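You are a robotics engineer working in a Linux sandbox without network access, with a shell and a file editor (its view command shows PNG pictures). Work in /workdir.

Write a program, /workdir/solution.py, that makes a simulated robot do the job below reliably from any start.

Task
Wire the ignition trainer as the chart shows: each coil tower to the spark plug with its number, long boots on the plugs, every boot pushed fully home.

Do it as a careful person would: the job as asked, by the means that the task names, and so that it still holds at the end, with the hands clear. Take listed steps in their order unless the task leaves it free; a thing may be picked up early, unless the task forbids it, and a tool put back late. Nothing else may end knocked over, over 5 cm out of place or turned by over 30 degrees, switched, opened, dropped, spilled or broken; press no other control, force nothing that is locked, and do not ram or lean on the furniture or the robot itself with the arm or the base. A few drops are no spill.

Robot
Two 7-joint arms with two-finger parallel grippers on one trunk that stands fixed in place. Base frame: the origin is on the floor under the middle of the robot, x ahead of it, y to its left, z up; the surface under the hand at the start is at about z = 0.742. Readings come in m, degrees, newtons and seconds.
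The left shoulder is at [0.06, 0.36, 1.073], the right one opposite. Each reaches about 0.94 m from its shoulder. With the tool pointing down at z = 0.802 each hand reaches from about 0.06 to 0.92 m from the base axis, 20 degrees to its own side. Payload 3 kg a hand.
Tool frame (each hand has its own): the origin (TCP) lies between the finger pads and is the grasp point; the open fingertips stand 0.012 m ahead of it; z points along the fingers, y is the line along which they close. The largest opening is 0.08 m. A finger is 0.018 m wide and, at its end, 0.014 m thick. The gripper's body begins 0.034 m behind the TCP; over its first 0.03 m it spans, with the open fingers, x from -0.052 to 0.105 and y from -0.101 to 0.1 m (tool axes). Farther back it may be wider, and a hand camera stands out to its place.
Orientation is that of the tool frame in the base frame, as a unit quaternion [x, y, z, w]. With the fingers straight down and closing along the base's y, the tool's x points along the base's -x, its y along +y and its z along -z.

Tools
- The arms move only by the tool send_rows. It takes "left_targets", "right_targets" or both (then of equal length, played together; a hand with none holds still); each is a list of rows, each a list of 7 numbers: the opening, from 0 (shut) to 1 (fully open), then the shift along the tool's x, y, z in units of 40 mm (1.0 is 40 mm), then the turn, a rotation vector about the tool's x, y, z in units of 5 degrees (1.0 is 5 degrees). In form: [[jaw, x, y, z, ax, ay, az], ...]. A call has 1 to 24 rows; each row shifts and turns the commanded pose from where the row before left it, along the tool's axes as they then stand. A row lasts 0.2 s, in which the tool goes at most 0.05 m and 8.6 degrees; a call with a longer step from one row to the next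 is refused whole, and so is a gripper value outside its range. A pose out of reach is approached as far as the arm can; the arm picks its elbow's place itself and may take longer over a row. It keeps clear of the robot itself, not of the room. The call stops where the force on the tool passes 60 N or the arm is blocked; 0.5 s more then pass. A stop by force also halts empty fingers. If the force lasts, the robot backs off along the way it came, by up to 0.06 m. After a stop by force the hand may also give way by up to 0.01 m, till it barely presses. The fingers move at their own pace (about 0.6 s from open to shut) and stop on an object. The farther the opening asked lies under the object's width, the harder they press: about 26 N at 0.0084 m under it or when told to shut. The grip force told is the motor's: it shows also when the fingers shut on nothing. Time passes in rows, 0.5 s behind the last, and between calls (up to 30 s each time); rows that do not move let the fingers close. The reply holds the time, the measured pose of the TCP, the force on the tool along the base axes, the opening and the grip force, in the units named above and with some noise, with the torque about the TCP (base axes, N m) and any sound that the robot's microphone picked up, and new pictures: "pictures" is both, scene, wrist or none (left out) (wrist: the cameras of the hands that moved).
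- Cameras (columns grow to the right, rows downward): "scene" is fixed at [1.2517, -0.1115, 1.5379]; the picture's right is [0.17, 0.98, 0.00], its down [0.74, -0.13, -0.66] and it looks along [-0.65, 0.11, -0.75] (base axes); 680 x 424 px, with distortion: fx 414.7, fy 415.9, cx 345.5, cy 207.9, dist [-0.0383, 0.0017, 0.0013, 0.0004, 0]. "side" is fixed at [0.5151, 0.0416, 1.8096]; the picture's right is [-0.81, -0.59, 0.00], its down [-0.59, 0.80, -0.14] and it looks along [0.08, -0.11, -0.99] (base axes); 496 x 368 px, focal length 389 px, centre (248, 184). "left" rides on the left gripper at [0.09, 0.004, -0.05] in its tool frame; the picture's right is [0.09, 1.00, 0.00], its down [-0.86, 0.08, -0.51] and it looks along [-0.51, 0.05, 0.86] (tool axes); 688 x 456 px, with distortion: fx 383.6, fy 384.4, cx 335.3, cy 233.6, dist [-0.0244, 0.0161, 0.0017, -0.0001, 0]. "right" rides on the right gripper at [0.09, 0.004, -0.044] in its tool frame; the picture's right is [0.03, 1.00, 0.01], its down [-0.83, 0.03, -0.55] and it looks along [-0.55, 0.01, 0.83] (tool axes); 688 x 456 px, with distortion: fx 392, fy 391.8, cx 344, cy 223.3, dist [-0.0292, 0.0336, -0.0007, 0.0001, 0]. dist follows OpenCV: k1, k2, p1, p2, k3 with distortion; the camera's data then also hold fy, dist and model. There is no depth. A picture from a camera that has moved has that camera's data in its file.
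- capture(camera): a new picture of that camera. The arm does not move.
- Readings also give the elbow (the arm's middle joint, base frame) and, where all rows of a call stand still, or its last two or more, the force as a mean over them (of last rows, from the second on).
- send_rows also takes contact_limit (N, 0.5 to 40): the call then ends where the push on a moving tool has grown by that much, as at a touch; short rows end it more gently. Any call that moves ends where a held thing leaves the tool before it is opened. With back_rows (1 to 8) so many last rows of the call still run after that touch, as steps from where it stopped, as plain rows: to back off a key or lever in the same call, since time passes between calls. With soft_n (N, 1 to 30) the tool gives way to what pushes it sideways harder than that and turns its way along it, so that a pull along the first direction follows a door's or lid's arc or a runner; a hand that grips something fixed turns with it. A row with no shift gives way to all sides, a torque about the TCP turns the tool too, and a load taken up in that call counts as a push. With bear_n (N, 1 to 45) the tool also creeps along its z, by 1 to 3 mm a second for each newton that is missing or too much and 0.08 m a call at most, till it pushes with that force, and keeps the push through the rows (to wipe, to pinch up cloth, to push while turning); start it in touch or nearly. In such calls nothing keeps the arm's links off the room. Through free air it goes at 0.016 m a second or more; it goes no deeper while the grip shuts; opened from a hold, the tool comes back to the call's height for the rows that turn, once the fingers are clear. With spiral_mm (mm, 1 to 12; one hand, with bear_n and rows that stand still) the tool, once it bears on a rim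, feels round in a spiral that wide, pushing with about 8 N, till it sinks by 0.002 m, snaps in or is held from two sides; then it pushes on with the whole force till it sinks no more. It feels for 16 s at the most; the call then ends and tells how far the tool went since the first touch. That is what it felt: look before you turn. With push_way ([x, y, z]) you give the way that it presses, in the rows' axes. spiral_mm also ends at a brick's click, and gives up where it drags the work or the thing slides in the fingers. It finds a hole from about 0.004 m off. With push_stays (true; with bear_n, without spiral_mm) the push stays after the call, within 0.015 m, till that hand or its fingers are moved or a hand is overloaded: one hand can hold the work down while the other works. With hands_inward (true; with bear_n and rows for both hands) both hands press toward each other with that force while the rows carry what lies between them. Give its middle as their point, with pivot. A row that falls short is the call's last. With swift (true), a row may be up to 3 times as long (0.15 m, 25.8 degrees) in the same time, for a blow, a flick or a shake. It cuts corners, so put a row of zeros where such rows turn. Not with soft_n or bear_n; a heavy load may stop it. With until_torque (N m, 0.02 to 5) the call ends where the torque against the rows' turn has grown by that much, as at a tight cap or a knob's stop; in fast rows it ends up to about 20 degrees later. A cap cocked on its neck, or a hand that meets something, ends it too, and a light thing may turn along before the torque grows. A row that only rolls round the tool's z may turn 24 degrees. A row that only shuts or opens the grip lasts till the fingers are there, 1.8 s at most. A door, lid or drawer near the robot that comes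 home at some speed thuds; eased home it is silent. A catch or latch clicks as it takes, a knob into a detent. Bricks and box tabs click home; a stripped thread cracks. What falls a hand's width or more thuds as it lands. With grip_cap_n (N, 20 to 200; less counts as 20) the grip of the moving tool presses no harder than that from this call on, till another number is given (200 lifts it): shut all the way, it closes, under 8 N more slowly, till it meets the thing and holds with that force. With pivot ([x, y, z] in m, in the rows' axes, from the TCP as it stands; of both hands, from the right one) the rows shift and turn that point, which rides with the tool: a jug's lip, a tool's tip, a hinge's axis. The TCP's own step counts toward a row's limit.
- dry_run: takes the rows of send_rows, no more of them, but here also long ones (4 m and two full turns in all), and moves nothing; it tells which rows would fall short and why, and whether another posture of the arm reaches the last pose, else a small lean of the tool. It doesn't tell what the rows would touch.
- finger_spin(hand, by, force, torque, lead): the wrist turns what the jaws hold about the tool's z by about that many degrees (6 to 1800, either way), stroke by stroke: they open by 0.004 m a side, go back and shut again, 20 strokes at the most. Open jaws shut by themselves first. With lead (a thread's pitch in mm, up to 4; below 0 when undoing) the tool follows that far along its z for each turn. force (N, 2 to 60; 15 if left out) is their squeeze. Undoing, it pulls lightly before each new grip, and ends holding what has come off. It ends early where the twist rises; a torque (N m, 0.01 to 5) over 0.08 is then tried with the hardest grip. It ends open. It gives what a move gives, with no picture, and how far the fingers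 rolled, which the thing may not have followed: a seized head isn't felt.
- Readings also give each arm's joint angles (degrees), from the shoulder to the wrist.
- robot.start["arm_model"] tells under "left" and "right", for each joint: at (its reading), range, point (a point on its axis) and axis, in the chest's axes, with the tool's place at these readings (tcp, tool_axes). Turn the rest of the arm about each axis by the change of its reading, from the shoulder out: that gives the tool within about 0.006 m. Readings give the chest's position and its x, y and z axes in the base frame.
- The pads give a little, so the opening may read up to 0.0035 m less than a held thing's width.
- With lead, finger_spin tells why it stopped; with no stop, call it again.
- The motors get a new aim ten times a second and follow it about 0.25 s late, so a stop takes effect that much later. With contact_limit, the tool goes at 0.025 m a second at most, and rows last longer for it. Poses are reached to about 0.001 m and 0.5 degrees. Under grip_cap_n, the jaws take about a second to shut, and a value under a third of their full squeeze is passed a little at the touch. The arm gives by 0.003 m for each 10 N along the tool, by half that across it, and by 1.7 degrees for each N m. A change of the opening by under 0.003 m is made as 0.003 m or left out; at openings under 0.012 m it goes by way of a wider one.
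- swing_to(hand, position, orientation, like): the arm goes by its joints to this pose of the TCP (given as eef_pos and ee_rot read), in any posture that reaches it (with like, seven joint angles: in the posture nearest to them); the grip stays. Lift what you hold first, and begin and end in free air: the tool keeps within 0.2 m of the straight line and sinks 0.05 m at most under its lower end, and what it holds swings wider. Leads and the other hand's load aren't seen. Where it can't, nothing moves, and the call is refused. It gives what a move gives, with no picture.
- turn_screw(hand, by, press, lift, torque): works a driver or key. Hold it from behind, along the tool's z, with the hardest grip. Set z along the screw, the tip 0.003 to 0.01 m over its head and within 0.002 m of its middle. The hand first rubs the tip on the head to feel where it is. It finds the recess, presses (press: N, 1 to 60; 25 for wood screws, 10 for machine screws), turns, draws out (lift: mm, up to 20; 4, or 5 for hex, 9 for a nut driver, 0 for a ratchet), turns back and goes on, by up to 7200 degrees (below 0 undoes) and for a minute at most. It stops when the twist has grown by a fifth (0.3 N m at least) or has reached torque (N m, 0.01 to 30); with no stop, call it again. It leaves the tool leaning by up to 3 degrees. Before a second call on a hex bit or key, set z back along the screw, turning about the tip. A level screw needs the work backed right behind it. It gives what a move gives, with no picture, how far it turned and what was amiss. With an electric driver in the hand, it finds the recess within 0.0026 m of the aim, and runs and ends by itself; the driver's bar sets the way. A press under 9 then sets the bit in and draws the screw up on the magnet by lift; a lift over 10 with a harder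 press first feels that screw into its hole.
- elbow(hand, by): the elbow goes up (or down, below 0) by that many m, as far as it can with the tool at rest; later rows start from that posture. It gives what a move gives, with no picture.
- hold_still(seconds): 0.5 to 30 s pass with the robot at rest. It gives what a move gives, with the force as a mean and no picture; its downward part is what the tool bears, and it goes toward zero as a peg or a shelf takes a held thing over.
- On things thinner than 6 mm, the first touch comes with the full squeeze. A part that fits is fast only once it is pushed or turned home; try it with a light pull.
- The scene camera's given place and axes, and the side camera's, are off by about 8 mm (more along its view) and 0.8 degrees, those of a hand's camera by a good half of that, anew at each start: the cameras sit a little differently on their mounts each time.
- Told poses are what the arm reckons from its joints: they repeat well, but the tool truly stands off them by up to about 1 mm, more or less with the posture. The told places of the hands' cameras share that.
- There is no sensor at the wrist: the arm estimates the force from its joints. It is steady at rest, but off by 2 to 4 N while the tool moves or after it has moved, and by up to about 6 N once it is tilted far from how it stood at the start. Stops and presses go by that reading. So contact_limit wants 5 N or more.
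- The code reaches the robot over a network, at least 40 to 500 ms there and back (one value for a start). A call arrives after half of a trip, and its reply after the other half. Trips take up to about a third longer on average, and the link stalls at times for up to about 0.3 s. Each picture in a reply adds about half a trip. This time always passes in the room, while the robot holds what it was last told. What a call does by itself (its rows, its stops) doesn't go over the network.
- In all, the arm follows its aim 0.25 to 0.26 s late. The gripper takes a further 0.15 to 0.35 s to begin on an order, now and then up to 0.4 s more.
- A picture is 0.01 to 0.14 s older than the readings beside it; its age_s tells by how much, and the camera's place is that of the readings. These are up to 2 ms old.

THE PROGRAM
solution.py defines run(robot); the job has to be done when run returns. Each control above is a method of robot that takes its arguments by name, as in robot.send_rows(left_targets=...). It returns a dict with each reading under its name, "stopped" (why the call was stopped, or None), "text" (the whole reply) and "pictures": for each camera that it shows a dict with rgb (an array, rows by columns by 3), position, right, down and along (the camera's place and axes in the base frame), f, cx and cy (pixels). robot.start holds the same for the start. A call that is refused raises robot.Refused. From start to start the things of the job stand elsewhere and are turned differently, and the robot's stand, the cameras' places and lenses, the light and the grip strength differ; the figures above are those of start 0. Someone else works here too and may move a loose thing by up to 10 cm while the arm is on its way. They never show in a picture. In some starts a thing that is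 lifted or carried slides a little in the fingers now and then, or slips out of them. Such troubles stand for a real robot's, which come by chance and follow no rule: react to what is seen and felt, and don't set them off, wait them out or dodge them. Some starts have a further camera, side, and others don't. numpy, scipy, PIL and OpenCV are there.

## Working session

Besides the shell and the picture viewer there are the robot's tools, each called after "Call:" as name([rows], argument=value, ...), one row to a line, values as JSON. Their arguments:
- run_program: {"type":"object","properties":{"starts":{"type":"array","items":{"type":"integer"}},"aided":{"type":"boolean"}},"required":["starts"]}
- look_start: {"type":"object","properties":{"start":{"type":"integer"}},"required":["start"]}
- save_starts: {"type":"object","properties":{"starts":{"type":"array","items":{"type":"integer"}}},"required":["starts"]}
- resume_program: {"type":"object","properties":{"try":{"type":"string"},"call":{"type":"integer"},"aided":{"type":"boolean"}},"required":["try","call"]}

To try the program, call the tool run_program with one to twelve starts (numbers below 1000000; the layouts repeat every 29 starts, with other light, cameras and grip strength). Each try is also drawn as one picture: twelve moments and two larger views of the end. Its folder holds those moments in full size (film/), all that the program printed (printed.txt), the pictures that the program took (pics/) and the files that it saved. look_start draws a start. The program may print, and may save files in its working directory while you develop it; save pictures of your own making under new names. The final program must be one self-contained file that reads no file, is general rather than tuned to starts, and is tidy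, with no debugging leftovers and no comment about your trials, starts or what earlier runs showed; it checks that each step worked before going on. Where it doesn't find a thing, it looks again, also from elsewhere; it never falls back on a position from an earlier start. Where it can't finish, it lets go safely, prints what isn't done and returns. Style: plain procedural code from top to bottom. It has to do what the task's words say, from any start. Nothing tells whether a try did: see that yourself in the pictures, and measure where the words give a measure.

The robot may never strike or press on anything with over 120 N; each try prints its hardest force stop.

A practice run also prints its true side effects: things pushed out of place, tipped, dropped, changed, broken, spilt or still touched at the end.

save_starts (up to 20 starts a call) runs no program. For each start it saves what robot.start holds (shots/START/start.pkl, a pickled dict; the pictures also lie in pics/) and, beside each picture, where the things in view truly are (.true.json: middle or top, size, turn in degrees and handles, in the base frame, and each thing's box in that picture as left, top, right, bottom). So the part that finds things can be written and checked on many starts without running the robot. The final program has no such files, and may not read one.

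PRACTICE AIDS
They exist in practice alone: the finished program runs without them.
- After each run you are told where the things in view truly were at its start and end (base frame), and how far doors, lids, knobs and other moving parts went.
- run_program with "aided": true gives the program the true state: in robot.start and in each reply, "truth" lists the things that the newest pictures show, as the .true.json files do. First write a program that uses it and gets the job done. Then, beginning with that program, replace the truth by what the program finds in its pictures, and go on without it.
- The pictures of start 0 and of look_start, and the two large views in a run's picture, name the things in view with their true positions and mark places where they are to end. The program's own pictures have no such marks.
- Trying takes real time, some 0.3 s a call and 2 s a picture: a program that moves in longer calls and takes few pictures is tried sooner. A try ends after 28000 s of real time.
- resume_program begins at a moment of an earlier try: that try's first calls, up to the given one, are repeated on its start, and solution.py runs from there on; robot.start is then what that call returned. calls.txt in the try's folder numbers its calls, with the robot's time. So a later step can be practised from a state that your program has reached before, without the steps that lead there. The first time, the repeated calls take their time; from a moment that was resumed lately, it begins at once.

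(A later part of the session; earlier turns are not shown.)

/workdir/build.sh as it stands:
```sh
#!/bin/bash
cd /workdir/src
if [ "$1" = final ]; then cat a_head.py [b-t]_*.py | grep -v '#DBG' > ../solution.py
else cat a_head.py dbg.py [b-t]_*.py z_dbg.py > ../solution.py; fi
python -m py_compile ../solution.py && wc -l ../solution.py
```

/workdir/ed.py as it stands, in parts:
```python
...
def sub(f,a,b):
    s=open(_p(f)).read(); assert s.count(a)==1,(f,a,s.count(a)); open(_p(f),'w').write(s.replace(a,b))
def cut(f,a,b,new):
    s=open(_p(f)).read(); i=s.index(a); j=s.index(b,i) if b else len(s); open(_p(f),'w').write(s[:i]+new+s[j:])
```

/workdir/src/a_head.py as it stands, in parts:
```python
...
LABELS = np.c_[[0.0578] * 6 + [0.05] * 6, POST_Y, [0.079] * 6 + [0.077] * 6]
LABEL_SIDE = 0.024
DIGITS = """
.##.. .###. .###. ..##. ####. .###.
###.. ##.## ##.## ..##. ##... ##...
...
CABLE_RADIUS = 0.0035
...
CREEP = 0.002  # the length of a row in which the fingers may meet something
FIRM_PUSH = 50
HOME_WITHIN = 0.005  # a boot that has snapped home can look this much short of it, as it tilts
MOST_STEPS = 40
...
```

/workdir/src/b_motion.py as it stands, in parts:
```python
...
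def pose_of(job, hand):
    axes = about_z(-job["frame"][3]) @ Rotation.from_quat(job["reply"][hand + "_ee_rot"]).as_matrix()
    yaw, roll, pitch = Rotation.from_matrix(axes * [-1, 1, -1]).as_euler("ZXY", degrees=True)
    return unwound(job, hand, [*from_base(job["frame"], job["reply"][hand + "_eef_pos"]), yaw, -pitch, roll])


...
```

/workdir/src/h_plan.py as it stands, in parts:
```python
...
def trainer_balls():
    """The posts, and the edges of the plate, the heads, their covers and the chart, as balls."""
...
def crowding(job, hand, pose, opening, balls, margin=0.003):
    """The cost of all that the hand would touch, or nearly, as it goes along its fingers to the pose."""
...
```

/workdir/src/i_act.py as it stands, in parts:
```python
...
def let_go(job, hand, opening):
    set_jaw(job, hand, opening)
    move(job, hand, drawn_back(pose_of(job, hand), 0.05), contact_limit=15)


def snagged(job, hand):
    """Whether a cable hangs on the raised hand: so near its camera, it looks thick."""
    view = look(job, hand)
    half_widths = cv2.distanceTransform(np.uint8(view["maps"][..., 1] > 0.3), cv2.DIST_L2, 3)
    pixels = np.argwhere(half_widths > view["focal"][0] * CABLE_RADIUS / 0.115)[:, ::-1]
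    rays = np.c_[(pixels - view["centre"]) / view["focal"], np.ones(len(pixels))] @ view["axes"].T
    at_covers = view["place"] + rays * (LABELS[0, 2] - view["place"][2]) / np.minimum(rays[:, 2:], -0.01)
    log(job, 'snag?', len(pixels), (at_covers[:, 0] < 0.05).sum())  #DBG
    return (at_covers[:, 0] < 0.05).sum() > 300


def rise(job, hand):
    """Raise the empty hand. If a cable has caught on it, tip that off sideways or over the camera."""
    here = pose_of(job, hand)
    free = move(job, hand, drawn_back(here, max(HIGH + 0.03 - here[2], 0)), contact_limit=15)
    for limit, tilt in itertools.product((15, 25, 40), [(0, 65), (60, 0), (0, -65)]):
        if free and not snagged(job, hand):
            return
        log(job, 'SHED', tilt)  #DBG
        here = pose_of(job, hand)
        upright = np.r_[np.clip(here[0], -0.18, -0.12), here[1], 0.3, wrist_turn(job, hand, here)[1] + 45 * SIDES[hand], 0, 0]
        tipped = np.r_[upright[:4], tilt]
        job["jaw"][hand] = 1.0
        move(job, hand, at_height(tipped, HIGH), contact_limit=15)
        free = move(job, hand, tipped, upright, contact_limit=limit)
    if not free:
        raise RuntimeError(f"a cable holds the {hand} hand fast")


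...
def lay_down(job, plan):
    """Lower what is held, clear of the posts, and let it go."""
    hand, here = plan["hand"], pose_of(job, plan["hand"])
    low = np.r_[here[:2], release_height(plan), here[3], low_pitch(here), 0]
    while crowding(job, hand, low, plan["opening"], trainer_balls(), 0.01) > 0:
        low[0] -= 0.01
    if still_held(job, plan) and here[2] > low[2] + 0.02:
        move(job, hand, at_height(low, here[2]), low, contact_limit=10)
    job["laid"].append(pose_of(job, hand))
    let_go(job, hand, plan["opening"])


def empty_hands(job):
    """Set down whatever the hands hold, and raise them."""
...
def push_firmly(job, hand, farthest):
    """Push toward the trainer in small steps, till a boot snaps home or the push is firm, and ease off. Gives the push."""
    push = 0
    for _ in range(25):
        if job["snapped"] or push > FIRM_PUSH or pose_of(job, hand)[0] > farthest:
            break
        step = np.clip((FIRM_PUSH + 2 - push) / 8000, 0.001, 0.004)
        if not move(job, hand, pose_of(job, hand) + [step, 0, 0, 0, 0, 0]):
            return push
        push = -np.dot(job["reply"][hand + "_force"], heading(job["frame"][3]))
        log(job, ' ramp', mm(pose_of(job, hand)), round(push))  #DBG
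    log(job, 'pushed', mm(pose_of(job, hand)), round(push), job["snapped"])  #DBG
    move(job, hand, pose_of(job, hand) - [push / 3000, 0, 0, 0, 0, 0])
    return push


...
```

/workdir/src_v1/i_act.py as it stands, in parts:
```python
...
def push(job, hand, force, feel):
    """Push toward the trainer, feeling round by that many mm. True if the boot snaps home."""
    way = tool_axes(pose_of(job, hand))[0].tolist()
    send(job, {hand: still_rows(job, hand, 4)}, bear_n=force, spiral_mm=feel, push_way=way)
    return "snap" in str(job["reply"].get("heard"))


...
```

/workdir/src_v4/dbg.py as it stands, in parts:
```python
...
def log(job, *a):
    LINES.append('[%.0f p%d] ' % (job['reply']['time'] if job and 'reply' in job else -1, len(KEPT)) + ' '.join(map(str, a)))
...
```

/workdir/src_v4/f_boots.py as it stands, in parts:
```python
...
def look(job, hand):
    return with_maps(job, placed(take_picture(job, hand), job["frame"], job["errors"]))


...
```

```bash
cd /workdir && cat src/g_cables.py src/dbg.py src/z_dbg.py; cat y19.py; cat ed.py pl.sh lg.sh exp.sh exp7.py
```

```text
# ---------------------------------------------------------------- tracing the cables

def cable_view(view, boots):
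    """The view with two maps: where a cable would not be hidden by a finger, boot or post, and red."""
    rods = [(np.array([[0, y, POST_Z], [0.04, y, POST_Z]]), 0.007) for y in POST_Y]
    rods += [(boot_point(boot, np.array([0.012, boot["kind"]["length"] - 0.006])), 0.01)
             for boot in boots if boot["score"] > SURE_BOOT]
    return masked(dict(view, maps=view["maps"][..., :2]), rods)


def cable_costs(views, points, directions):
    """How unlike a cable with that direction each point looks: about 0 on one and 1 beside it."""
    total, count = 0, 1e-6
    for view in views:
        side = 0.004 * unit(np.cross(view["place"] - points, directions))
        values = sample(view["maps"], project(view, np.stack([points, points + side, points - side])))
        seen, (middle, left, right) = values[0, :, 0], values[..., 1]
        ridge = np.clip((middle - np.maximum(left, right)) / (0.6 * middle + 0.03), 0, 1)
        total, count = total + seen * (np.clip(1 - middle / 0.45, 0, 1) + 0.25 * (1 - ridge)), count + seen
    unseen = 0.15 * np.clip(2 - count, 0, 1) + 0.25 * np.clip(1 - count, 0, 1)
    height = points[:, 2] - CABLE_RADIUS
    sunk = np.minimum(-100 * (height + 0.001), np.where(points[:, 0] < NEAREST_X, 0.1, np.inf))
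    return total / count + unseen + np.maximum(0.4 * height, sunk) + behind_posts(points)


def misfits(views, lead):
    return cable_costs(views, lead["cable"], unit(np.gradient(lead["cable"], axis=0)))


def overlap(gaps):
    """1 where two points, that far apart, are on the same stretch of cable; else 0."""
    return np.clip(3.2 - 500 * np.sqrt(gaps ** 2 @ [1, 1, 0.3]), 0, 1)


def best_of_each(keys, most):
    """Of rows that are sorted from best to worst, the indices of the first few with each key."""
    codes = np.floor(keys).astype(np.int64) @ 1009 ** np.arange(keys.shape[1])
    order = np.argsort(codes, kind="stable")
    rank = np.arange(len(order)) - np.searchsorted(codes[order], codes[order])
    return np.sort(order[rank < most])


def trace(views, boot, count, taken):
    """The likely courses of the cable from a boot on, of count points, best first, with costs. They shun taken points."""
    random, tree = np.random.default_rng(0), cKDTree(taken)
    paths, costs = boot_point(boot, np.array([[0, -TRACE_STEP]])), np.zeros(1)
    for _ in range(count - 2):
        parents = np.arange(5000) % len(paths)
        before = unit(paths[:, -1] - paths[:, -2])[parents]
        ways = unit(before + random.normal(size=(5000, 3)) * random.uniform(0.04, 0.33, (5000, 1)))
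        points = paths[parents, -1] + TRACE_STEP * ways
        totals = costs[parents] + BEND_COST * ((ways - before) ** 2).sum(1) + cable_costs(views, points, ways)
        totals += overlap(paths[parents, :-1] - points[:, None]).max(1)
        totals += 0.5 * overlap(taken[tree.query(points)[1]] - points)
        kept = np.argsort(totals)
        kept = kept[best_of_each(np.c_[points[kept] / 0.002, ways[kept] / 0.2], 1)]
        kept = kept[best_of_each(points[kept] / [0.007, 0.007, 0.012], 10)][:400]
        paths, costs = np.concatenate([paths[parents[kept]], points[kept, None]], 1), totals[kept]
    return paths[:200], costs[:200]


def trace_half(views, boot, taken):
    return trace(views, boot, CABLE_BALLS // 2, taken)


def join_halves(one, other):
    """The best whole cable that two traced halves make, if it has to have a lead's length, and its cost."""
    chords = other[0][None, :, -1] - one[0][:, None, -1]
    ways = [unit(paths[:, -1] - paths[:, -2]) for paths, _ in (one, other)]
    bends = ((unit(chords) - ways[0][:, None]) ** 2).sum(2) + ((unit(chords) + ways[1]) ** 2).sum(2)
    steps = one[0].shape[1]
    excess = np.linalg.norm(chords, axis=2) + 2 * (steps - 1) * TRACE_STEP - CABLE_LENGTH
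    (first, rows), (second, columns) = (np.unique(paths.reshape(-1, 3), axis=0, return_inverse=True)
                                        for paths, _ in (one, other))
    shared = overlap(first[:, None] - second)[:, columns.reshape(-1, steps)].max(2)[rows.reshape(-1, steps)].sum(1)
    costs = one[1][:, None] + other[1] + 0.6 * BEND_COST * bends + (excess / 0.006) ** 2 + np.maximum(shared - 2, 0)
    i, j = np.unravel_index(costs.argmin(), costs.shape)
    return np.r_[one[0][i], other[0][j, ::-1]], costs.min()


def pair_boots(job, views, longs, shorts, taken):
    """The leads, best first: each has its two boots, its cable, and how much worse any other pairing would be."""
    halves = [[trace_half(views, boot, taken) for boot in boots] for boots in (longs, shorts)]
    cables, gains = {}, np.zeros((len(longs), len(shorts)))
    for i, j in np.ndindex(gains.shape):
        cables[i, j], cost = join_halves(halves[0][i], halves[1][j])
        if longs[i]["post"] is not None:
            # The mate of a boot that was carried to its plug can't lie where a short boot lay before.
            cost += 10 if any(alike(shorts[j], boot) for boot in job["lay before"]) else -6
        gains[i, j] = max(20 * (min(longs[i]["score"], 0.8) + min(shorts[j]["score"], 0.8)) - cost, 0)
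    pairs = linear_sum_assignment(-gains)
    leads = []
    for i, j in sorted(zip(*pairs), key=lambda pair: -gains[pair]):
        others = gains.copy()
        others[i, j] = 0
        margin = gains[pairs].sum() - others[linear_sum_assignment(-others)].sum()
        if gains[i, j] > LEAST_GAIN:
            leads.append({"boots": [longs[i], shorts[j]], "cable": cables[i, j], "margin": margin})
            leads[-1]["gain"] = gains[i, j]  #DBG
    return leads


def home_boot(post):
    kind = LONG if post in PLUGS else SHORT
    return {"kind": kind, "pose": np.array([kind["home"], POST_Y[post], POST_Z, 0, 0]), "score": 1, "post": post}


def loose_boots(lead):
    return [boot for boot in lead["boots"] if boot["post"] is None]


def seated_boot(lead):
    return next((boot for boot in lead["boots"] if boot["post"] is not None), None)


def unclaimed(boots, leads):
    return [boot for boot in boots if not any(alike(boot, other) for lead in leads for other in lead["boots"])]


def cable_points(leads):
    return np.concatenate([LABELS] + [lead["cable"] for lead in leads])


def unmoved_leads(job, views, boots):
    """The leads of the last survey that still lie as they did."""
    half_wired = any(job["partner"][post] not in job["seated"] for post in job["seated"])
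    leads = []
    for lead in job["leads"]:
        moved = (misfits(views, lead) > 0.8).sum() > 3
        ends = [next((boot for boot in boots if alike(boot, old)), None) for old in lead["boots"]]
        if all(ends) and lead["margin"] > 0 and (not moved or half_wired and not loose_boots(lead)):
            leads.append(dict(lead, boots=ends))
            leads[-1]["kept"] = True  #DBG
    return leads


def find_leads(job, views):
    """The leads in the views. Where a boot has no mate, the mate is guessed from the cable's course."""
    seated = {post: home_boot(post) for post in job["seated"]}
    single = [boot for post, boot in seated.items() if job["partner"][post] not in seated]
    longs, shorts = ([boot for boot in single if boot["kind"] is kind]
                     + find_boots(views, kind, [boot for boot in seated.values() if boot["kind"] is kind])
                     for kind in (LONG, SHORT))
    boots = list(seated.values()) + longs + shorts
    views = [cable_view(view, boots) for view in views]
    leads = unmoved_leads(job, views, boots)
    for plug in PLUGS:
        ends = [seated.get(plug), seated.get(job["partner"][plug])]
        if all(ends) and unclaimed(ends, leads):
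            halves = [trace_half(views, boot, cable_points(leads)) for boot in ends]
            leads.append({"boots": ends, "cable": join_halves(*halves)[0], "margin": np.inf})
            leads[-1]["gain"] = 32 - join_halves(*halves)[1]  #DBG
    leads += pair_boots(job, views, unclaimed(longs, leads), unclaimed(shorts, leads), cable_points(leads))
    leads = sorted(leads, key=lambda lead: len(loose_boots(lead)))[:6]
    for boot in sorted(longs + shorts, key=lambda each: -each["score"]):
        if not unclaimed([boot], leads) or len(leads) >= 6 and boot["post"] is None:
            continue
        cables, costs = trace(views, boot, CABLE_BALLS, cable_points(leads))
        log(None, 'lone', mm(boot["pose"]), round(boot["score"], 2), round(costs[0], 1))  #DBG
        if boot["score"] > SURE_BOOT or 40 * boot["score"] - costs[0] > LEAST_GAIN:
            cable = cables[0]
            order, kind = (1, SHORT) if boot["kind"] is LONG else (-1, LONG)
            mate = {"kind": kind, "pose": np.r_[cable[-1], yaw_of(cable[-2] - cable[-5]), 0], "score": 0, "post": None}
            leads.append({"boots": [boot, mate][::order], "cable": cable[::order], "margin": 0})
            leads[-1]["gain"] = 40 * boot["score"] - costs[0]  #DBG
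    return leads


def survey(job):
    """Look over the table with both hands, never from quite the same places, and longer if something is in doubt."""
    job["jaw"] = {hand: 1.0 for hand in SIDES}
    job["views"], leads = [], []
    park(job, *SIDES)
    for place in LOOKOUTS + job["random"].uniform(-1, 1, (len(LOOKOUTS), 3)) * [0.03, 0.01, 4]:
        move_both(job, {hand: lookout(job, hand, *place) for hand in SIDES})
        job["views"] += [look(job, hand) for hand in SIDES]
        if len(job["views"]) in (6, 10):
            leads = find_leads(job, job["views"])
            log(job, 'survey', len(job["views"]), describe(leads))  #DBG
            if len(leads) == 6 and all(lead["margin"] > SURE_PAIR * (len(loose_boots(lead)) == 1) for lead in leads):
                break
    event(job, 'survey', ids=[v['id'] for v in job["views"]], leads=leads)  #DBG
    job["leads"] = leads


import pickle, time, copy, traceback
np.set_printoptions(precision=4, suppress=True, linewidth=200)
KEPT = []
EVENTS = []
LINES = []
def log(job, *a):
    LINES.append('[%.0f p%d] ' % (job['reply']['time'] if job and 'reply' in job else -1, len(KEPT)) + ' '.join(map(str, a)))
def mm(p):
    return '(' + ' '.join(['%.1f' % (1000 * v) for v in p[:3]] + ['%.0f' % v for v in p[3:]]) + ')'
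def note(job, rows, options):
    r = job['reply']
    if r['stopped'] or r.get('heard') or options:
        for h in rows:
            log(job, '   ', h, mm(pose_of(job, h)), 'F', np.round(np.array(r[h + '_force']) @ about_z(job['frame'][3])), 'gap', r[h + '_finger_gap'], {k: v for k, v in options.items() if k != 'push_way'}, r['stopped'] or '', 'HEARD ' + str(r['heard']) if r.get('heard') else '')
def describe(leads):
    return ' | '.join(('=' if l.get('kept') else '') + '%s g%.0f m%.0f' % (' '.join('P%d' % b['post'] if b['post'] is not None else '%.0f,%.0f:%.1f' % (*(100 * b['pose'][:2]), b['score']) for b in l['boots']), l['gain'], l['margin']) for l in leads)
def keep(job, picture):
    picture['id'] = len(KEPT)
    KEPT.append(dict(picture, rgb=cv2.imencode('.jpg', picture['rgb'].astype(np.uint8), [cv2.IMWRITE_JPEG_QUALITY, 97, cv2.IMWRITE_JPEG_SAMPLING_FACTOR, cv2.IMWRITE_JPEG_SAMPLING_FACTOR_444])[1], reply={k: v for k, v in job['reply'].items() if k not in ('pictures', 'text', 'arm_model')}))
def event(job, kind, **k):
    EVENTS.append(dict(kind=kind, job=copy.deepcopy({a: b for a, b in job.items() if a not in ('robot', 'reply', 'views')}), time=job['reply']['time'], **copy.deepcopy(k)))
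def dump():
    pickle.dump((KEPT, EVENTS), open('kept.pkl', 'wb'))
    open('log.txt', 'w').write('\n'.join(LINES) + '\n')
_run = run
def run(robot):
    try:
        _run(robot)
    finally:
        dump()
from off import *
import re
from multiprocessing import Pool
def one(d):
    K,E=pickle.load(open(f'runs/{d}/kept.pkl','rb')); j=E[0]['job']; out=[]
    for l in open(f'runs/{d}/log.txt'):
        m=re.match(r'\[(\d+) p(\d+)\] snag\? (\d+) (\d+)',l)
        if not m: continue
        i=int(m[2])-1; K[i]['rgb']=cv2.imdecode(K[i]['rgb'],1)
        view=with_maps(j,views_of(K,E[0],[i])[0])
        hw=cv2.distanceTransform(np.uint8(view["maps"][...,1]>0.3),cv2.DIST_L2,3); r=[]
        for D in (0.13,0.15):
            px=np.argwhere(hw>view["focal"][0]*CABLE_RADIUS/D)[:,::-1]; px=px[px[:,1]>0.65*len(hw)]
            rays=np.c_[(px-view["centre"])/view["focal"],np.ones(len(px))]@view["axes"].T
            x,y,_=(view["place"]+rays*(0.09-view["place"][2])/np.minimum(rays[:,2:],-0.01)).T
            r.append(int(((abs(x-0.1)>0.04)|(abs(abs(y)-0.24)>0.11)).sum()))
        out.append((d,i,int(m[4]),*r,cv2.resize(K[i]['rgb'],(258,171)) if r[1]>20 else None))
    return out
if __name__=='__main__':
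    with Pool(2) as P: R=sum(P.map(one,sys.argv[1:],1),[])
    pickle.dump(R,open('snag.pkl','wb'))
    R.sort(key=lambda r:-r[4]); ims=[]
    print(len(R),[(t,sum(r[3]>t for r in R),sum(r[4]>t for r in R)) for t in (50,100,200,300,600,1000)])
    for r in R[:18]:
        im=r[5].copy(); cv2.putText(im,'%s:%d %d/%d/%d'%(r[0][9:],*r[1:5]),(3,13),0,.45,(0,0,255),1,cv2.LINE_AA); ims.append(im)
    mont(ims,6,'v/a.png')
def _p(f): return '/workdir/src/'+f+('' if f.endswith('.py') else '.py')
def sub(f,a,b):
    s=open(_p(f)).read(); assert s.count(a)==1,(f,a,s.count(a)); open(_p(f),'w').write(s.replace(a,b))
def cut(f,a,b,new):
    s=open(_p(f)).read(); i=s.index(a); j=s.index(b,i) if b else len(s); open(_p(f),'w').write(s[:i]+new+s[j:])
#!/bin/bash
# one line per plan
python - "$@" <<'P'
import sys,re
for d in sys.argv[1:]:
    print('==',d); out=[]
    for l in open(f'/workdir/runs/{d}/log.txt'):
        m=re.match(r'\[(\d+) p(\d+)\] PLAN (\w)\w+ (\w)\w+ (.*?) post (\w+) cost (\S+) \((.*?)\) -> \((.*?)\)',l)
        if m:
            f=lambda s:(lambda v:'%.0f,%.0f,%.0f/%s,%s'%(float(v[0])/10,float(v[1])/10,float(v[2])/10,v[3],v[4]))(s.split())
            out.append('%d t%s %s%s %s c%s %s>%s'%(len(out),m[1],m[3].upper(),m[4],m[5].replace('cable ','k').replace('boot',''),m[7],f(m[8]),f(m[9]) if m[6]=='None' else 'P'+m[6]))
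        elif out:
            if 'FAILED' in l: out[-1]+=' FAIL'
            if 'snap' in l and 'HEARD' in l: out[-1]+=' snap'
            if 'thud' in l: out[-1]+=' thud'
            if 'changed by as much' in l: out[-1]+=' T'+re.search(r"limit': (\d+)",l)[1]
            if 'passed its limit' in l: out[-1]+=' HIT'+re.search(r'limit at (\d+)',l)[1]
            elif 'stopped' in l and 'changed by' not in l and 'sank' not in l: out[-1]+=' ['+l.split('hand): ')[-1][:28]+']'
    print(*out,sep='\n')
P
#!/bin/bash
# condensed log
grep -v 'contact_limit.: [0-9]*}  *$' /workdir/runs/$1/log.txt | grep -v -E '\] (coil|fit|digits|cable again)|^ ' | sed -E "s/stopped in row [0-9]+ \((left|right) hand\): //; s/; the commanded pose[^H]*//; s/it sank and bears again, or is held from two sides/SANK /; s/the force on the tool changed by as much as was asked/TOUCH /; s/'//g; s/  +/ /g; s/(0\.[0-9]{5})[0-9]+/\1/g"
#!/bin/bash
cd /workdir; ./build.sh; (echo -n "KEYS="; cat keys.txt; cat $1) >> solution.py; python -m py_compile solution.py; date
from numpy import array
JOB66={'frame': array([ 0.644410842, -0.165832792,  0.746237668,  2.636981642]), 'errors': {'left': array([ 0.000415567,  0.003611168,  0.000436948, -0.524862801, -0.004470954,  0.017089363]), 'right': array([ 0.001983865, -0.002984131, -0.003158759, -0.036433461,  0.230464689,  0.212810361])}, 'mount': {'left': (array([ 0.090380661,  0.003824589, -0.048930195]), array([[ 0.013156475, -0.798027024, -0.60247803 ],
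       [ 0.998708279, -0.019086253,  0.047090225],
       [-0.04907832 , -0.602319337,  0.796745088]])), 'right': (array([ 0.096110749,  0.006326557, -0.048265472]), array([[ 0.080549625, -0.813023934, -0.576631461],
       [ 0.994905257,  0.100766712, -0.003098172],
       [ 0.060624144, -0.573444115,  0.816998507]]))}, 'focal': {'left': np.float64(437.9), 'right': np.float64(355.0)}, 'shoulder': {'left': array([0.06 , 0.36 , 1.073]), 'right': array([ 0.06 , -0.36 ,  1.073])}, 'partner': [6, 10, 8, 9, 7, 11, 0, 4, 2, 3, 1, 5], 'seated': {2: True, 8: True, 6: True, 0: True, 3: True, 9: True, 1: True, 10: True, 4: True, 7: True, 11: True}}
from numpy import array
JOB30={'frame': array([ 0.567179398, -0.027539138,  0.747562909, -2.080188805]), 'errors': {'left': array([-0.009806494, -0.001936077, -0.005525415, -0.001621224,  0.264354239, -0.027286059]), 'right': array([ 0.001737688, -0.003059623, -0.004035081,  0.767280372,  0.28298424 ,  0.039478952])}, 'mount': {'left': (array([ 0.099596769, -0.006641882, -0.052280573]), array([[ 0.069364934, -0.837127695, -0.542591678],
       [ 0.997503   ,  0.065441005,  0.026556345],
       [ 0.013276692, -0.543078906,  0.839576698]])), 'right': (array([ 0.09675452 ,  0.005259873, -0.052679823]), array([[ 0.023607139, -0.878316227, -0.477496919],
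       [ 0.999255025,  0.006144399,  0.038100409],
       [-0.030530276, -0.478040637,  0.877806956]]))}, 'focal': {'left': np.float64(372.8), 'right': np.float64(341.0)}, 'shoulder': {'left': array([0.0599, 0.3599, 1.0729]), 'right': array([ 0.0599, -0.3601,  1.0729])}, 'partner': [6, 10, 8, 9, 7, 11, 0, 4, 2, 3, 1, 5], 'seated': {0: True, 6: True, 5: True, 11: True, 3: True, 9: True, 2: True, 8: True, 1: True, 10: True, 4: True}}

_grasps_for = grasps_for
def grasps_for(job, lead, others):
    lo, hi = [(0.19, 0.24), (0.15, 0.19), (0.2, 0.23), (0.24, 0.29)][len(job["laid"]) % 4]
    return [g for g in _grasps_for(job, lead, others) if lo < ALONG[g["ball"]] < hi]
def rakes_for(*a):
    return []
_run0 = _run
def _run(robot):
    global MOST_STEPS
    t = robot.start["time"]
    if t < 1:
        MOST_STEPS = 4
        return _run0(robot)
    job = {"robot": robot, "reply": robot.start, "jaw": {"left": 1.0, "right": 0.027 / 0.08}, "random": np.random.default_rng(0),
           "snapped": False, "popped": False, "seated": {}, "leads": [], "lay before": [], "tried": [], "laid": []}
    if t > 2000:
        job.update(JOB66)
        rise(job, "right")
        take_picture(job, "right")
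        print('free', job["popped"])
        survey(job)
    else:
        job.update(JOB30)
        check_post(job, 5)
        job["seated"][7] = False
        check_post(job, 7)
        park(job, *SIDES)
```

```bash
cd /workdir && python - <<'P'
from ed import *
cut('i_act','def snagged','def rise','''def snagged(job, hand):
    """Whether a cable hangs on the raised hand: so near its camera, it looks as broad as only the red covers do."""
    view = look(job, hand)
    half_widths = cv2.distanceTransform(np.uint8(view["maps"][..., 1] > 0.3), cv2.DIST_L2, 3)
    pixels = np.argwhere(half_widths > view["focal"][0] * CABLE_RADIUS / 0.15)[:, ::-1]
    pixels = pixels[pixels[:, 1] > 0.65 * len(half_widths)]
    rays = np.c_[(pixels - view["centre"]) / view["focal"], np.ones(len(pixels))] @ view["axes"].T
    x, y, _ = (view["place"] + rays * (COVER[2] - view["place"][2]) / np.minimum(rays[:, 2:], -0.01)).T
    off_covers = (abs(x - COVER[0]) > 0.04) | (abs(abs(y) - COVER[1]) > 0.11)
    log(job, 'snag?', len(pixels), off_covers.sum())  #DBG
    return off_covers.sum() > 600


''')
sub('a_head','LABEL_SIDE = 0.024\n','LABEL_SIDE = 0.024\nCOVER = (0.1, 0.24, 0.09)  # the middle of the red cover on the left cylinder head\n')
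sub('i_act','''    job["laid"].append(pose_of(job, hand))
    let_go(job, hand, plan["opening"])
''','''    job["laid"].append(pose_of(job, hand))
    # A cable's bend wedges between fingers that open only a little.
    wide = "boot" not in plan and crowding(job, hand, pose_of(job, hand), 0.06, trainer_balls(), 0.035) == 0
    let_go(job, hand, 0.06 if wide else plan["opening"])
''')
sub('i_act','''        if job["snapped"] or push > FIRM_PUSH or pose_of(job, hand)[0] > farthest:''','''        if push > (LIGHT_PUSH if job["snapped"] else FIRM_PUSH) or pose_of(job, hand)[0] > farthest:''')
sub('a_head','FIRM_PUSH = 50\n','LIGHT_PUSH, FIRM_PUSH = 12, 50  # in newtons\n')
P
cat keys.txt; grep -h ' ramp\|pushed' runs/029_start33/log.txt | head -50
```

```text
{(0.497, 0.177): 0, (0.581, 0.194): 1, (0.619, 0.219): 2, (0.568, 0.21): 3, (0.611, 0.14): 4, (0.499, 0.123): 5, (0.553, 0.206): 6, (0.584, 0.178): 7, (0.408, 0.045): 8, (0.641, 0.222): 9, (0.408, 0.043): 10, (0.561, 0.14): 11, (0.604, 0.146): 12, (0.509, 0.171): 13, (0.516, 0.099): 14, (0.611, 0.233): 15, (0.545, 0.119): 16, (0.671, 0.117): 17, (0.653, 0.21): 18, (0.503, 0.174): 19}
[208 p25] pushed (-10.8 180.9 57.4 -0 -1 1) 0 True
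[283 p33] pushed (3.5 19.9 61.4 -0 -1 0) 0 True
[369 p41]  ramp (-18.5 300.9 59.9 0 13 0) 15
[370 p41]  ramp (-17.8 300.7 59.6 0 13 0) 24
[370 p41]  ramp (-14.9 300.6 59.3 0 13 0) 26
[371 p41]  ramp (-11.8 300.6 59.5 0 13 0) 27
[371 p41] pushed (-11.8 300.6 59.5 0 13 0) 27 True
[454 p49]  ramp (0.3 102.7 60.1 -0 -1 0) 11
[455 p49]  ramp (1.9 102.9 59.8 -0 -1 1) 18
[456 p49]  ramp (4.7 102.4 59.1 -0 -1 1) 22
[456 p49] pushed (4.7 102.4 59.1 -0 -1 1) 22 True
[536 p57]  ramp (-18.1 -180.0 54.5 -1 -0 -0) 12
[537 p57]  ramp (-15.3 -180.1 54.2 -1 -0 -0) 14
[538 p57]  ramp (-11.5 -179.9 54.5 -1 -0 -0) 15
[538 p57] pushed (-11.5 -179.9 54.5 -1 -0 -0) 15 True
[614 p65] pushed (3.8 -19.4 56.2 0 -0 0) 0 True
[700 p73]  ramp (-18.4 -240.2 58.6 -0 -2 0) 13
[701 p73]  ramp (-16.2 -240.2 57.7 -0 -2 -0) 19
[702 p73]  ramp (-12.6 -240.2 57.6 -0 -2 -0) 19
[702 p73] pushed (-12.6 -240.2 57.6 -0 -2 -0) 19 True
[806 p85]  ramp (3.1 63.9 61.8 0 -2 -1) 11
[807 p85]  ramp (4.9 63.8 61.8 1 -2 -0) 18
[807 p85] pushed (4.9 63.8 61.8 1 -2 -0) 18 True
[966 p101]  ramp (-19.3 -300.1 56.0 -0 -2 -1) 16
[966 p101]  ramp (-16.1 -300.5 56.0 -0 -2 -1) 19
[967 p101]  ramp (-12.5 -300.4 56.2 -0 -2 -0) 20
[967 p101] pushed (-12.5 -300.4 56.2 -0 -2 -0) 20 True
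[1039 p109]  ramp (0.9 -102.3 58.8 0 -1 -0) 9
[1040 p109]  ramp (2.8 -102.2 58.7 0 -1 -0) 16
[1041 p109]  ramp (4.4 -102.2 58.5 0 -1 -0) 24
[1041 p109] pushed (4.4 -102.2 58.5 0 -1 -0) 24 True
[1188 p125]  ramp (-20.4 240.5 58.0 0 -2 1) 15
[1189 p125]  ramp (-20.1 240.6 57.5 0 -2 1) 25
[1190 p125]  ramp (-14.9 240.7 57.2 0 -2 1) 19
[1190 p125] pushed (-14.9 240.7 57.2 0 -2 1) 19 True
[1266 p133] pushed (3.1 -63.2 56.7 -0 -0 -0) 0 True
[1346 p145]  ramp (-50.4 240.3 55.6 0 8 0) 2
[1347 p145]  ramp (-49.5 240.2 55.1 0 8 1) 12
[1348 p145]  ramp (-47.3 240.0 54.7 0 8 0) 15
[1349 p145]  ramp (-45.1 239.8 53.8 -0 8 1) 19
[1350 p145]  ramp (-43.4 239.7 53.8 -0 7 1) 27
[1351 p145]  ramp (-42.0 239.8 53.5 0 7 1) 33
[1352 p145]  ramp (-41.5 239.7 53.4 -0 7 1) 38
[1353 p145]  ramp (-40.8 239.7 53.3 -0 7 1) 41
[1354 p145]  ramp (-40.1 239.6 53.3 -0 7 1) 45
[1355 p145]  ramp (-40.1 239.6 53.2 -0 7 1) 46
[1356 p145]  ramp (-40.1 239.5 53.2 -0 7 1) 49
[1357 p145]  ramp (-40.0 239.5 53.1 -0 7 1) 51
[1357 p145] pushed (-40.0 239.5 53.1 -0 7 1) 51 False
```

```bash
cd /workdir && python - <<'P'
from ed import *
sub('i_act','''"""Push toward the trainer in small steps, till a boot snaps home or the push is firm, and ease off. Gives the push."""''','''"""Push toward the trainer in small steps, firmly unless a boot snaps home, and ease off. Gives the push."""''')
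P
./exp.sh exp7.py
```

```text
1416 ../solution.py
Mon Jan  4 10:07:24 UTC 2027
```

Call:
resume_program(try="029_start30", call=590)

```text
start 30: the program ran to its end; ended at 1875 s after 78 calls; force stops 0; side effects: none; picture: runs/031_start30/film.png
truly, at the start (base frame, m): ignition lead middle [0.331, 0.322, 0.752]; long boot middle [0.277, 0.212, 0.756], turned -168.0 degrees; short boot middle [0.326, 0.186, 0.758], turned 141.0 degrees; ignition lead middle [0.453, -0.046, 0.759]; long boot middle [0.366, 0.04, 0.756], turned -145.0 degrees; short boot middle [0.377, 0.061, 0.759], turned -108.0 degrees; ignition lead middle [0.334, -0.345, 0.752]; long boot middle [0.307, -0.223, 0.756], turned -150.0 degrees; short boot middle [0.355, -0.213, 0.758], turned 148.0 degrees; ignition lead middle [0.564, 0.347, 0.752]; long boot middle [0.475, 0.261, 0.756], turned -167.0 degrees; short boot middle [0.509, 0.225, 0.758], turned 115.0 degrees; ignition lead middle [0.491, -0.05, 0.759]; long boot middle [0.534, -0.161, 0.757], turned 20.0 degrees; short boot middle [0.567, -0.157, 0.758], turned 18.0 degrees; ignition lead middle [0.571, -0.399, 0.752]
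truly, at the end (base frame, m): ignition lead middle [0.475, 0.064, 0.804]; long boot middle [0.564, 0.211, 0.8], turned 104.0 degrees; short boot middle [0.563, -0.092, 0.8], turned 86.0 degrees; ignition lead middle [0.45, -0.117, 0.78]; long boot middle [0.55, -0.207, 0.8], turned -55.0 degrees; short boot middle [0.564, -0.047, 0.8], turned 86.0 degrees; ignition lead middle [0.464, -0.122, 0.794]; long boot middle [0.548, -0.267, 0.8], turned -94.0 degrees; short boot middle [0.567, 0.036, 0.8], turned -92.0 degrees; ignition lead middle [0.467, 0.176, 0.78]; long boot middle [0.566, 0.271, 0.8], turned 94.0 degrees; short boot middle [0.568, 0.074, 0.8], turned 87.0 degrees; ignition lead middle [0.457, 0.071, 0.799]; long boot middle [0.562, 0.152, 0.8], turned 116.0 degrees; short boot middle [0.566, -0.009, 0.8], turned -94.0 degrees; ignition lead middle [0.46, -0.215, 0.792]
```

```bash
cd /workdir && ls runs | tail -5 && cat runs/031_start30/log.txt | cut -c1-170 | tail -70
```

```text
029_start72
030_start33
030_start40
030_start46
031_start30
[1739 p1] home? 5 -0.006500000000000016 True
[1744 p1]     right (-58.7 -299.3 55.4 -0 8 -0) F [-1.  1.  2.] gap 0.0277 {'contact_limit': 10}  
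[1748 p1]  ramp (-54.9 -299.2 55.1 -0 8 -0) 6
[1749 p1]  ramp (-54.2 -299.1 53.9 -0 7 -0) 13
[1750 p1]  ramp (-51.1 -299.2 53.9 -0 7 -0) 16
[1751 p1]  ramp (-48.4 -299.4 54.2 -0 7 -0) 21
[1752 p1]  ramp (-48.3 -299.4 54.0 -0 7 -0) 31
[1753 p1]  ramp (-48.1 -299.5 53.6 -0 7 -0) 37
[1754 p1]  ramp (-48.0 -299.6 53.2 -1 7 -0) 42
[1756 p1]  ramp (-48.0 -299.6 52.8 -0 7 -0) 46
[1757 p1]  ramp (-48.0 -299.6 52.8 -0 7 -0) 48
[1758 p1]  ramp (-47.9 -299.7 52.8 -0 6 -0) 52
[1758 p1] pushed (-47.9 -299.7 52.8 -0 6 -0) 52 False
[1763 p1]     right (-54.6 -299.2 104.7 0 8 -0) F [-1.  0. -0.] gap 0.0264 {'contact_limit': 15}  
[1768 p1]     right (-67.9 -299.0 199.5 0 8 -0) F [-1. -2.  0.] gap 0.0264 {'contact_limit': 15}  
[1768 p2] snag? 2663 207
[1771 p2]     right (-67.3 -299.2 169.8 0 8 -0) F [-1. -1.  4.] gap 0.0264 {'contact_limit': 15}  
[1778 p3] home? 7 -1.0408340855860843e-17 False
[1783 p3]     left (-33.6 63.6 55.3 -0 8 -0) F [-1.  1.  1.] gap 0.0271 {'contact_limit': 10}  
[1786 p3]  ramp (-32.7 62.2 55.1 -0 8 -0) 8
[1787 p3]  ramp (-30.5 62.0 54.6 -0 8 -0) 14
[1788 p3]  ramp (-30.1 61.9 54.6 -0 8 0) 25
[1789 p3]  ramp (-30.0 61.8 54.6 -0 7 0) 33
[1790 p3]  ramp (-30.1 61.5 54.6 -0 7 0) 39
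[1792 p3]  ramp (-30.1 61.4 54.6 -0 7 0) 45
[1793 p3]  ramp (-30.1 61.4 54.5 -0 7 0) 45
[1794 p3]  ramp (-30.1 61.4 54.5 -0 7 0) 47
[1795 p3]  ramp (-30.0 61.3 54.5 -0 7 0) 51
[1795 p3] pushed (-30.0 61.3 54.5 -0 7 0) 51 False
[1797 p3]     left (-30.9 62.0 54.7 -0 8 -0) F [-2.  0.  0.] gap 0.0092 {} stopped in row 1 (left hand): the held thing left the tool; the commanded pose is now the measu
[1802 p3]     left (-36.8 61.8 103.7 -0 8 -0) F [-1.  0. -1.] gap 0.0274 {'contact_limit': 15}  
[1807 p3]     left (-51.2 62.2 199.0 -0 8 -0) F [-0.  1. -1.] gap 0.0274 {'contact_limit': 15}  
[1807 p4] snag? 3775 0
[1808 p5] home? 7 -0.00025000000000001063 False
[1814 p5]     left (-33.2 64.9 55.5 0 8 0) F [-2.  1.  0.] gap 0.0274 {'contact_limit': 10}  
[1817 p5]  ramp (-32.9 63.4 55.5 0 8 0) 9
[1818 p5]  ramp (-31.2 62.9 55.2 0 8 0) 16
[1819 p5]  ramp (-30.4 62.9 55.0 0 8 0) 24
[1820 p5]  ramp (-30.1 62.8 54.9 0 7 0) 33
[1821 p5]  ramp (-30.0 62.6 54.8 0 7 0) 39
[1822 p5]  ramp (-30.0 62.5 54.8 0 7 1) 43
[1823 p5]  ramp (-29.9 62.5 54.7 0 7 1) 45
[1824 p5]  ramp (-29.9 62.4 54.7 0 7 1) 49
[1826 p5]  ramp (-29.9 62.4 54.7 -0 7 1) 51
[1826 p5] pushed (-29.9 62.4 54.7 -0 7 1) 51 False
[1832 p5]     left (-35.2 65.0 105.2 -0 8 0) F [ 2. -1. -0.] gap 0.0271 {'contact_limit': 15}  
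[1837 p5]     left (-49.0 64.7 198.3 -0 8 0) F [ 1. -1.  0.] gap 0.0271 {'contact_limit': 15}  
[1837 p6] snag? 3754 0
[1839 p7] home? 7 -1.0408340855860843e-17 False
[1844 p7]     left (-32.9 63.7 54.9 0 8 -0) F [ 0.  1. -0.] gap 0.0271 {'contact_limit': 10}  
[1847 p7]  ramp (-31.8 63.2 55.2 0 8 -0) 9
[1848 p7]  ramp (-30.9 62.8 54.9 0 8 -0) 15
[1849 p7]  ramp (-30.5 62.8 54.7 0 8 -0) 26
[1850 p7]  ramp (-30.2 62.6 54.5 0 8 0) 35
[1852 p7]  ramp (-30.1 62.6 54.6 0 7 0) 41
[1852 p7]  ramp (-30.1 62.6 54.5 0 7 0) 43
[1854 p7]  ramp (-30.1 62.5 54.5 0 7 0) 47
[1855 p7]  ramp (-30.1 62.5 54.5 0 7 0) 49
[1856 p7]  ramp (-30.0 62.4 54.5 0 7 0) 52
[1856 p7] pushed (-30.0 62.4 54.5 0 7 0) 52 False
[1863 p7]     left (-35.5 64.0 104.0 0 8 -0) F [-0. -1. -1.] gap 0.0271 {'contact_limit': 15}  
[1868 p7]     left (-49.3 64.6 198.7 0 8 -0) F [-1. -0. -1.] gap 0.0271 {'contact_limit': 15}  
[1868 p8] snag? 3747 0
[1870 p8]     left (-49.0 63.7 170.7 0 8 -0) F [-1.  1. -2.] gap 0.0271 {'contact_limit': 15}  
```

Call:
resume_program(try="029_start66", call=929)

```text
start 66: the program crashed; ended at 2186 s after 19 calls; force stops 1, the hardest at 65 N; side effects: ig lead3 is still touched; ig lead4 is still touched; picture: runs/032_start66/film.png
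truly, at the start (base frame, m): ignition lead middle [0.383, 0.156, 0.751]; long boot middle [0.362, 0.035, 0.755], turned -140.0 degrees; short boot middle [0.429, 0.027, 0.757], turned 176.0 degrees; ignition lead middle [0.352, -0.272, 0.753]; long boot middle [0.381, -0.208, 0.756], turned -83.0 degrees; short boot middle [0.377, -0.163, 0.761], turned 17.0 degrees; ignition lead middle [0.431, -0.548, 0.755]; long boot middle [0.372, -0.441, 0.755], turned 20.0 degrees; short boot middle [0.392, -0.424, 0.758], turned -8.0 degrees; ignition lead middle [0.631, 0.169, 0.755]; long boot middle [0.597, 0.061, 0.755], turned 159.0 degrees; short boot middle [0.613, 0.035, 0.757], turned -170.0 degrees; ignition lead middle [0.577, -0.14, 0.751]; long boot middle [0.47, -0.199, 0.755], turned -174.0 degrees; short boot middle [0.522, -0.268, 0.757], turned 74.0 degrees; ignition lead middle [0.51, -0.551, 0.756]
truly, at the end (base frame, m): ignition lead middle [0.544, -0.083, 0.8]; long boot middle [0.623, 0.073, 0.799], turned 130.0 degrees; short boot middle [0.645, -0.229, 0.799], turned 88.0 degrees; ignition lead middle [0.521, 0.013, 0.776]; long boot middle [0.62, 0.134, 0.799], turned -87.0 degrees; short boot middle [0.637, -0.064, 0.799], turned -84.0 degrees; ignition lead middle [0.569, -0.28, 0.846]; long boot middle [0.644, -0.405, 0.8], turned -177.0 degrees; short boot middle [0.639, -0.103, 0.799], turned 117.0 degrees; ignition lead middle [0.538, -0.303, 0.875]; long boot middle [0.544, -0.355, 0.777], turned -179.0 degrees; short boot middle [0.647, -0.268, 0.799], turned 100.0 degrees; ignition lead middle [0.527, -0.065, 0.778]; long boot middle [0.626, 0.013, 0.799], turned -119.0 degrees; short boot middle [0.641, -0.146, 0.799], turned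 88.0 degrees; ignition lead middle [0.523, -0.268, 0.778]
Traceback (most recent call last):
  File "solution.py", line 1414, in run
    _run(robot)
    ~~~~^^^^^^^
  File "solution.py", line 1448, in _run
    rise(job, "right")
    ~~~~^^^^^^^^^^^^^^
  File "solution.py", line 1176, in rise
    raise RuntimeError(f"a cable holds the {hand} hand fast")
RuntimeError: a cable holds the right hand fast
```

```bash
cd /workdir && cat runs/032_start66/log.txt | cut -c1-200 | tail -40; ls runs/032_start66 runs/032_start66/film
```

```text
[2151 p0]     right (-130.4 -228.1 106.4 -47 -9 5) F [  5.   2. -10.] gap 0.0269 {'contact_limit': 15} stopped in row 2 (right hand): the force on the tool changed by as much as was asked; the command
[2151 p0] SHED (0, 65)
[2152 p0]     right (-131.8 -229.6 114.7 -40 -7 17) F [  5.   1. -12.] gap 0.0796 {'contact_limit': 15} stopped in row 5 (right hand): the force on the tool changed by as much as was asked; the comman
[2154 p0]     right (-131.5 -229.3 115.0 -39 -8 17) F [  4.   0. -12.] gap 0.0796 {'contact_limit': 15} stopped in row 1 (right hand): the force on the tool changed by as much as was asked; the comman
[2154 p0] SHED (60, 0)
[2157 p0]     right (-131.0 -229.9 115.9 -36 0 14) F [  5.  -1. -10.] gap 0.0796 {'contact_limit': 15} stopped in row 4 (right hand): the force on the tool changed by as much as was asked; the command
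[2159 p0]     right (-129.8 -231.4 118.0 -36 2 12) F [  4.   0. -12.] gap 0.0799 {'contact_limit': 15} stopped in row 2 (right hand): the force on the tool changed by as much as was asked; the command
[2159 p0] SHED (0, -65)
[2162 p0]     right (-128.8 -228.9 171.0 -12 5 -64) F [ 16.   4. -17.] gap 0.0802 {'contact_limit': 15}  
[2163 p0]     right (-125.0 -228.2 175.3 -15 6 -64) F [ 13.   1. -17.] gap 0.0802 {'contact_limit': 15} stopped in row 1 (right hand): the force on the tool changed by as much as was asked; the comman
[2163 p0] SHED (0, 65)
[2165 p0]     right (-124.0 -233.4 166.4 -15 5 -45) F [ 10.  -2. -18.] gap 0.0799 {'contact_limit': 15} stopped in row 5 (right hand): the force on the tool changed by as much as was asked; the comman
[2166 p0]     right (-122.4 -236.2 165.3 -16 5 -40) F [ 12.  -2. -19.] gap 0.0799 {'contact_limit': 25} stopped in row 2 (right hand): the force on the tool changed by as much as was asked; the comman
[2166 p0] SHED (60, 0)
[2168 p0]     right (-120.2 -238.4 156.2 -16 16 -32) F [  9.  -1. -16.] gap 0.0799 {'contact_limit': 15} stopped in row 5 (right hand): the force on the tool changed by as much as was asked; the comma
[2170 p0]     right (-118.0 -241.7 158.4 -16 20 -31) F [ 10.  -0. -18.] gap 0.0799 {'contact_limit': 25} stopped in row 2 (right hand): the force on the tool changed by as much as was asked; the comma
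[2170 p0] SHED (0, -65)
[2172 p0]     right (-119.5 -235.5 174.7 -10 2 -62) F [ 8. 11. -7.] gap 0.0802 {'contact_limit': 15}  
[2174 p0]     right (-114.2 -233.2 183.2 -13 3 -63) F [ 10.   5. -16.] gap 0.0802 {'contact_limit': 25} stopped in row 1 (right hand): the force on the tool changed by as much as was asked; the comman
[2174 p0] SHED (0, 65)
[2175 p0]     right (-115.7 -237.7 173.2 -13 2 -46) F [  9.  -0. -17.] gap 0.0799 {'contact_limit': 15} stopped in row 4 (right hand): the force on the tool changed by as much as was asked; the comman
[2177 p0]     right (-114.4 -242.5 167.6 -14 1 -34) F [  8.  -1. -21.] gap 0.0799 {'contact_limit': 40} stopped in row 3 (right hand): the force on the tool passed its limit at 65 N (the readings are 
[2177 p0] SHED (60, 0)
[2179 p0]     right (-112.4 -243.6 157.6 -14 15 -27) F [  7.   2. -14.] gap 0.0799 {'contact_limit': 15} stopped in row 5 (right hand): the force on the tool changed by as much as was asked; the comma
[2181 p0]     right (-110.6 -245.7 159.9 -15 22 -26) F [ 11.   0. -23.] gap 0.0799 {'contact_limit': 40} stopped in row 3 (right hand): the force on the tool changed by as much as was asked; the comma
[2181 p0] SHED (0, -65)
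[2184 p0]     right (-116.1 -234.8 175.5 -13 5 -59) F [ 5.  5. -7.] gap 0.0799 {'contact_limit': 15} stopped in row 9 (right hand): the force on the tool changed by as much as was asked; the commanded
[2186 p0]     right (-111.7 -234.7 185.8 -15 5 -62) F [ 12.   2. -19.] gap 0.0802 {'contact_limit': 40} stopped in row 1 (right hand): the force on the tool changed by as much as was asked; the comman
runs/032_start66:
calls.txt
film
film.png
kept.pkl
log.txt
printed.txt
solution.py

runs/032_start66/film:
00_0s.png
01_49s.png
02_130s.png
03_208s.png
04_332s.png
05_524s.png
06_733s.png
07_1147s.png
08_1340s.png
09_1586s.png
10_1970s.png
11_2186s.png
```

View /workdir/runs/032_start66/film.png

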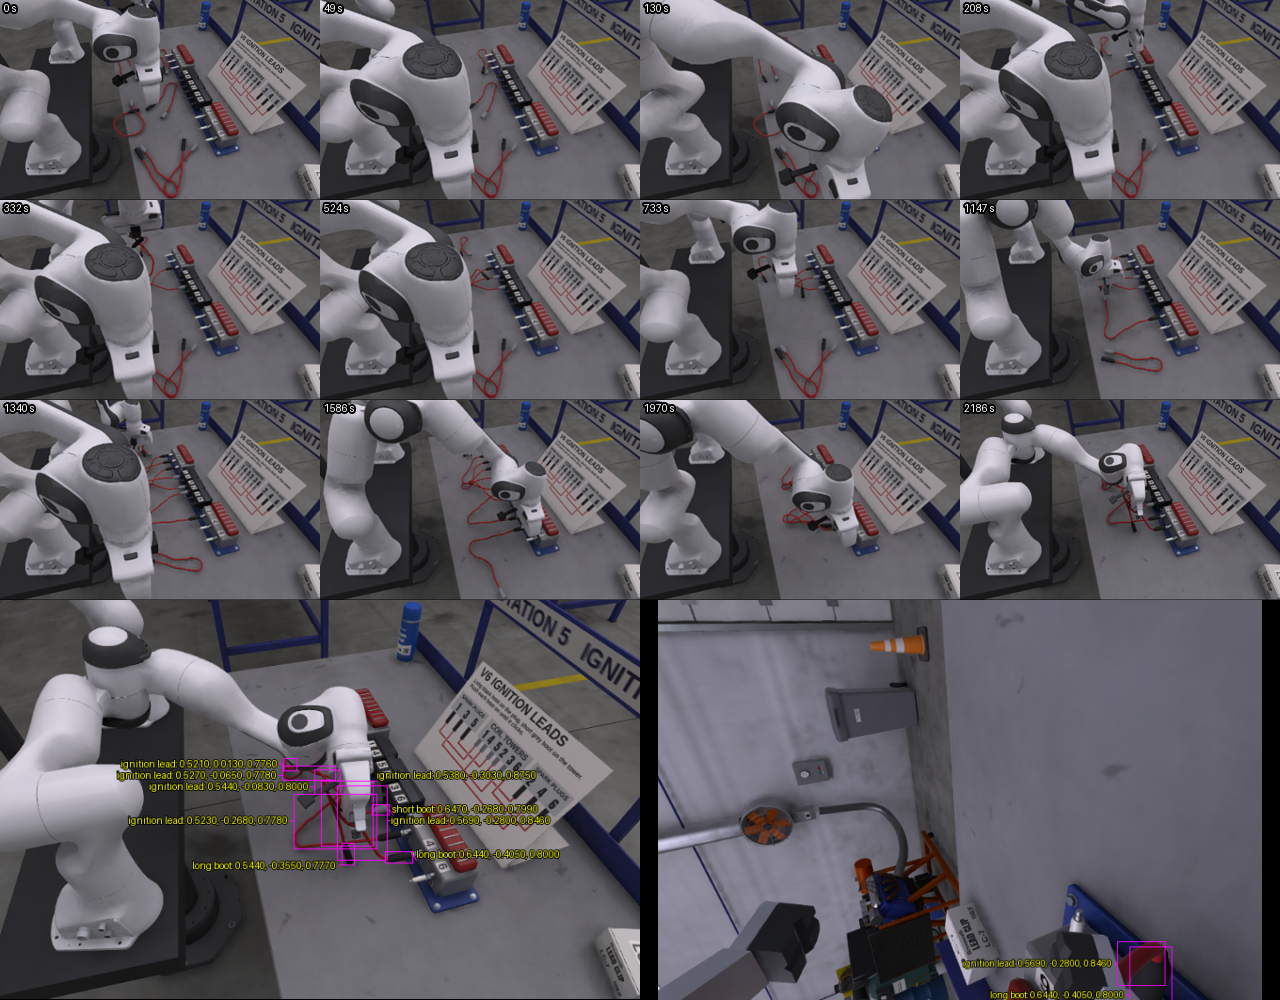

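```bash
cd /workdir && ./build.sh && cp -r src src_v5
```

```text
1416 ../solution.py
```

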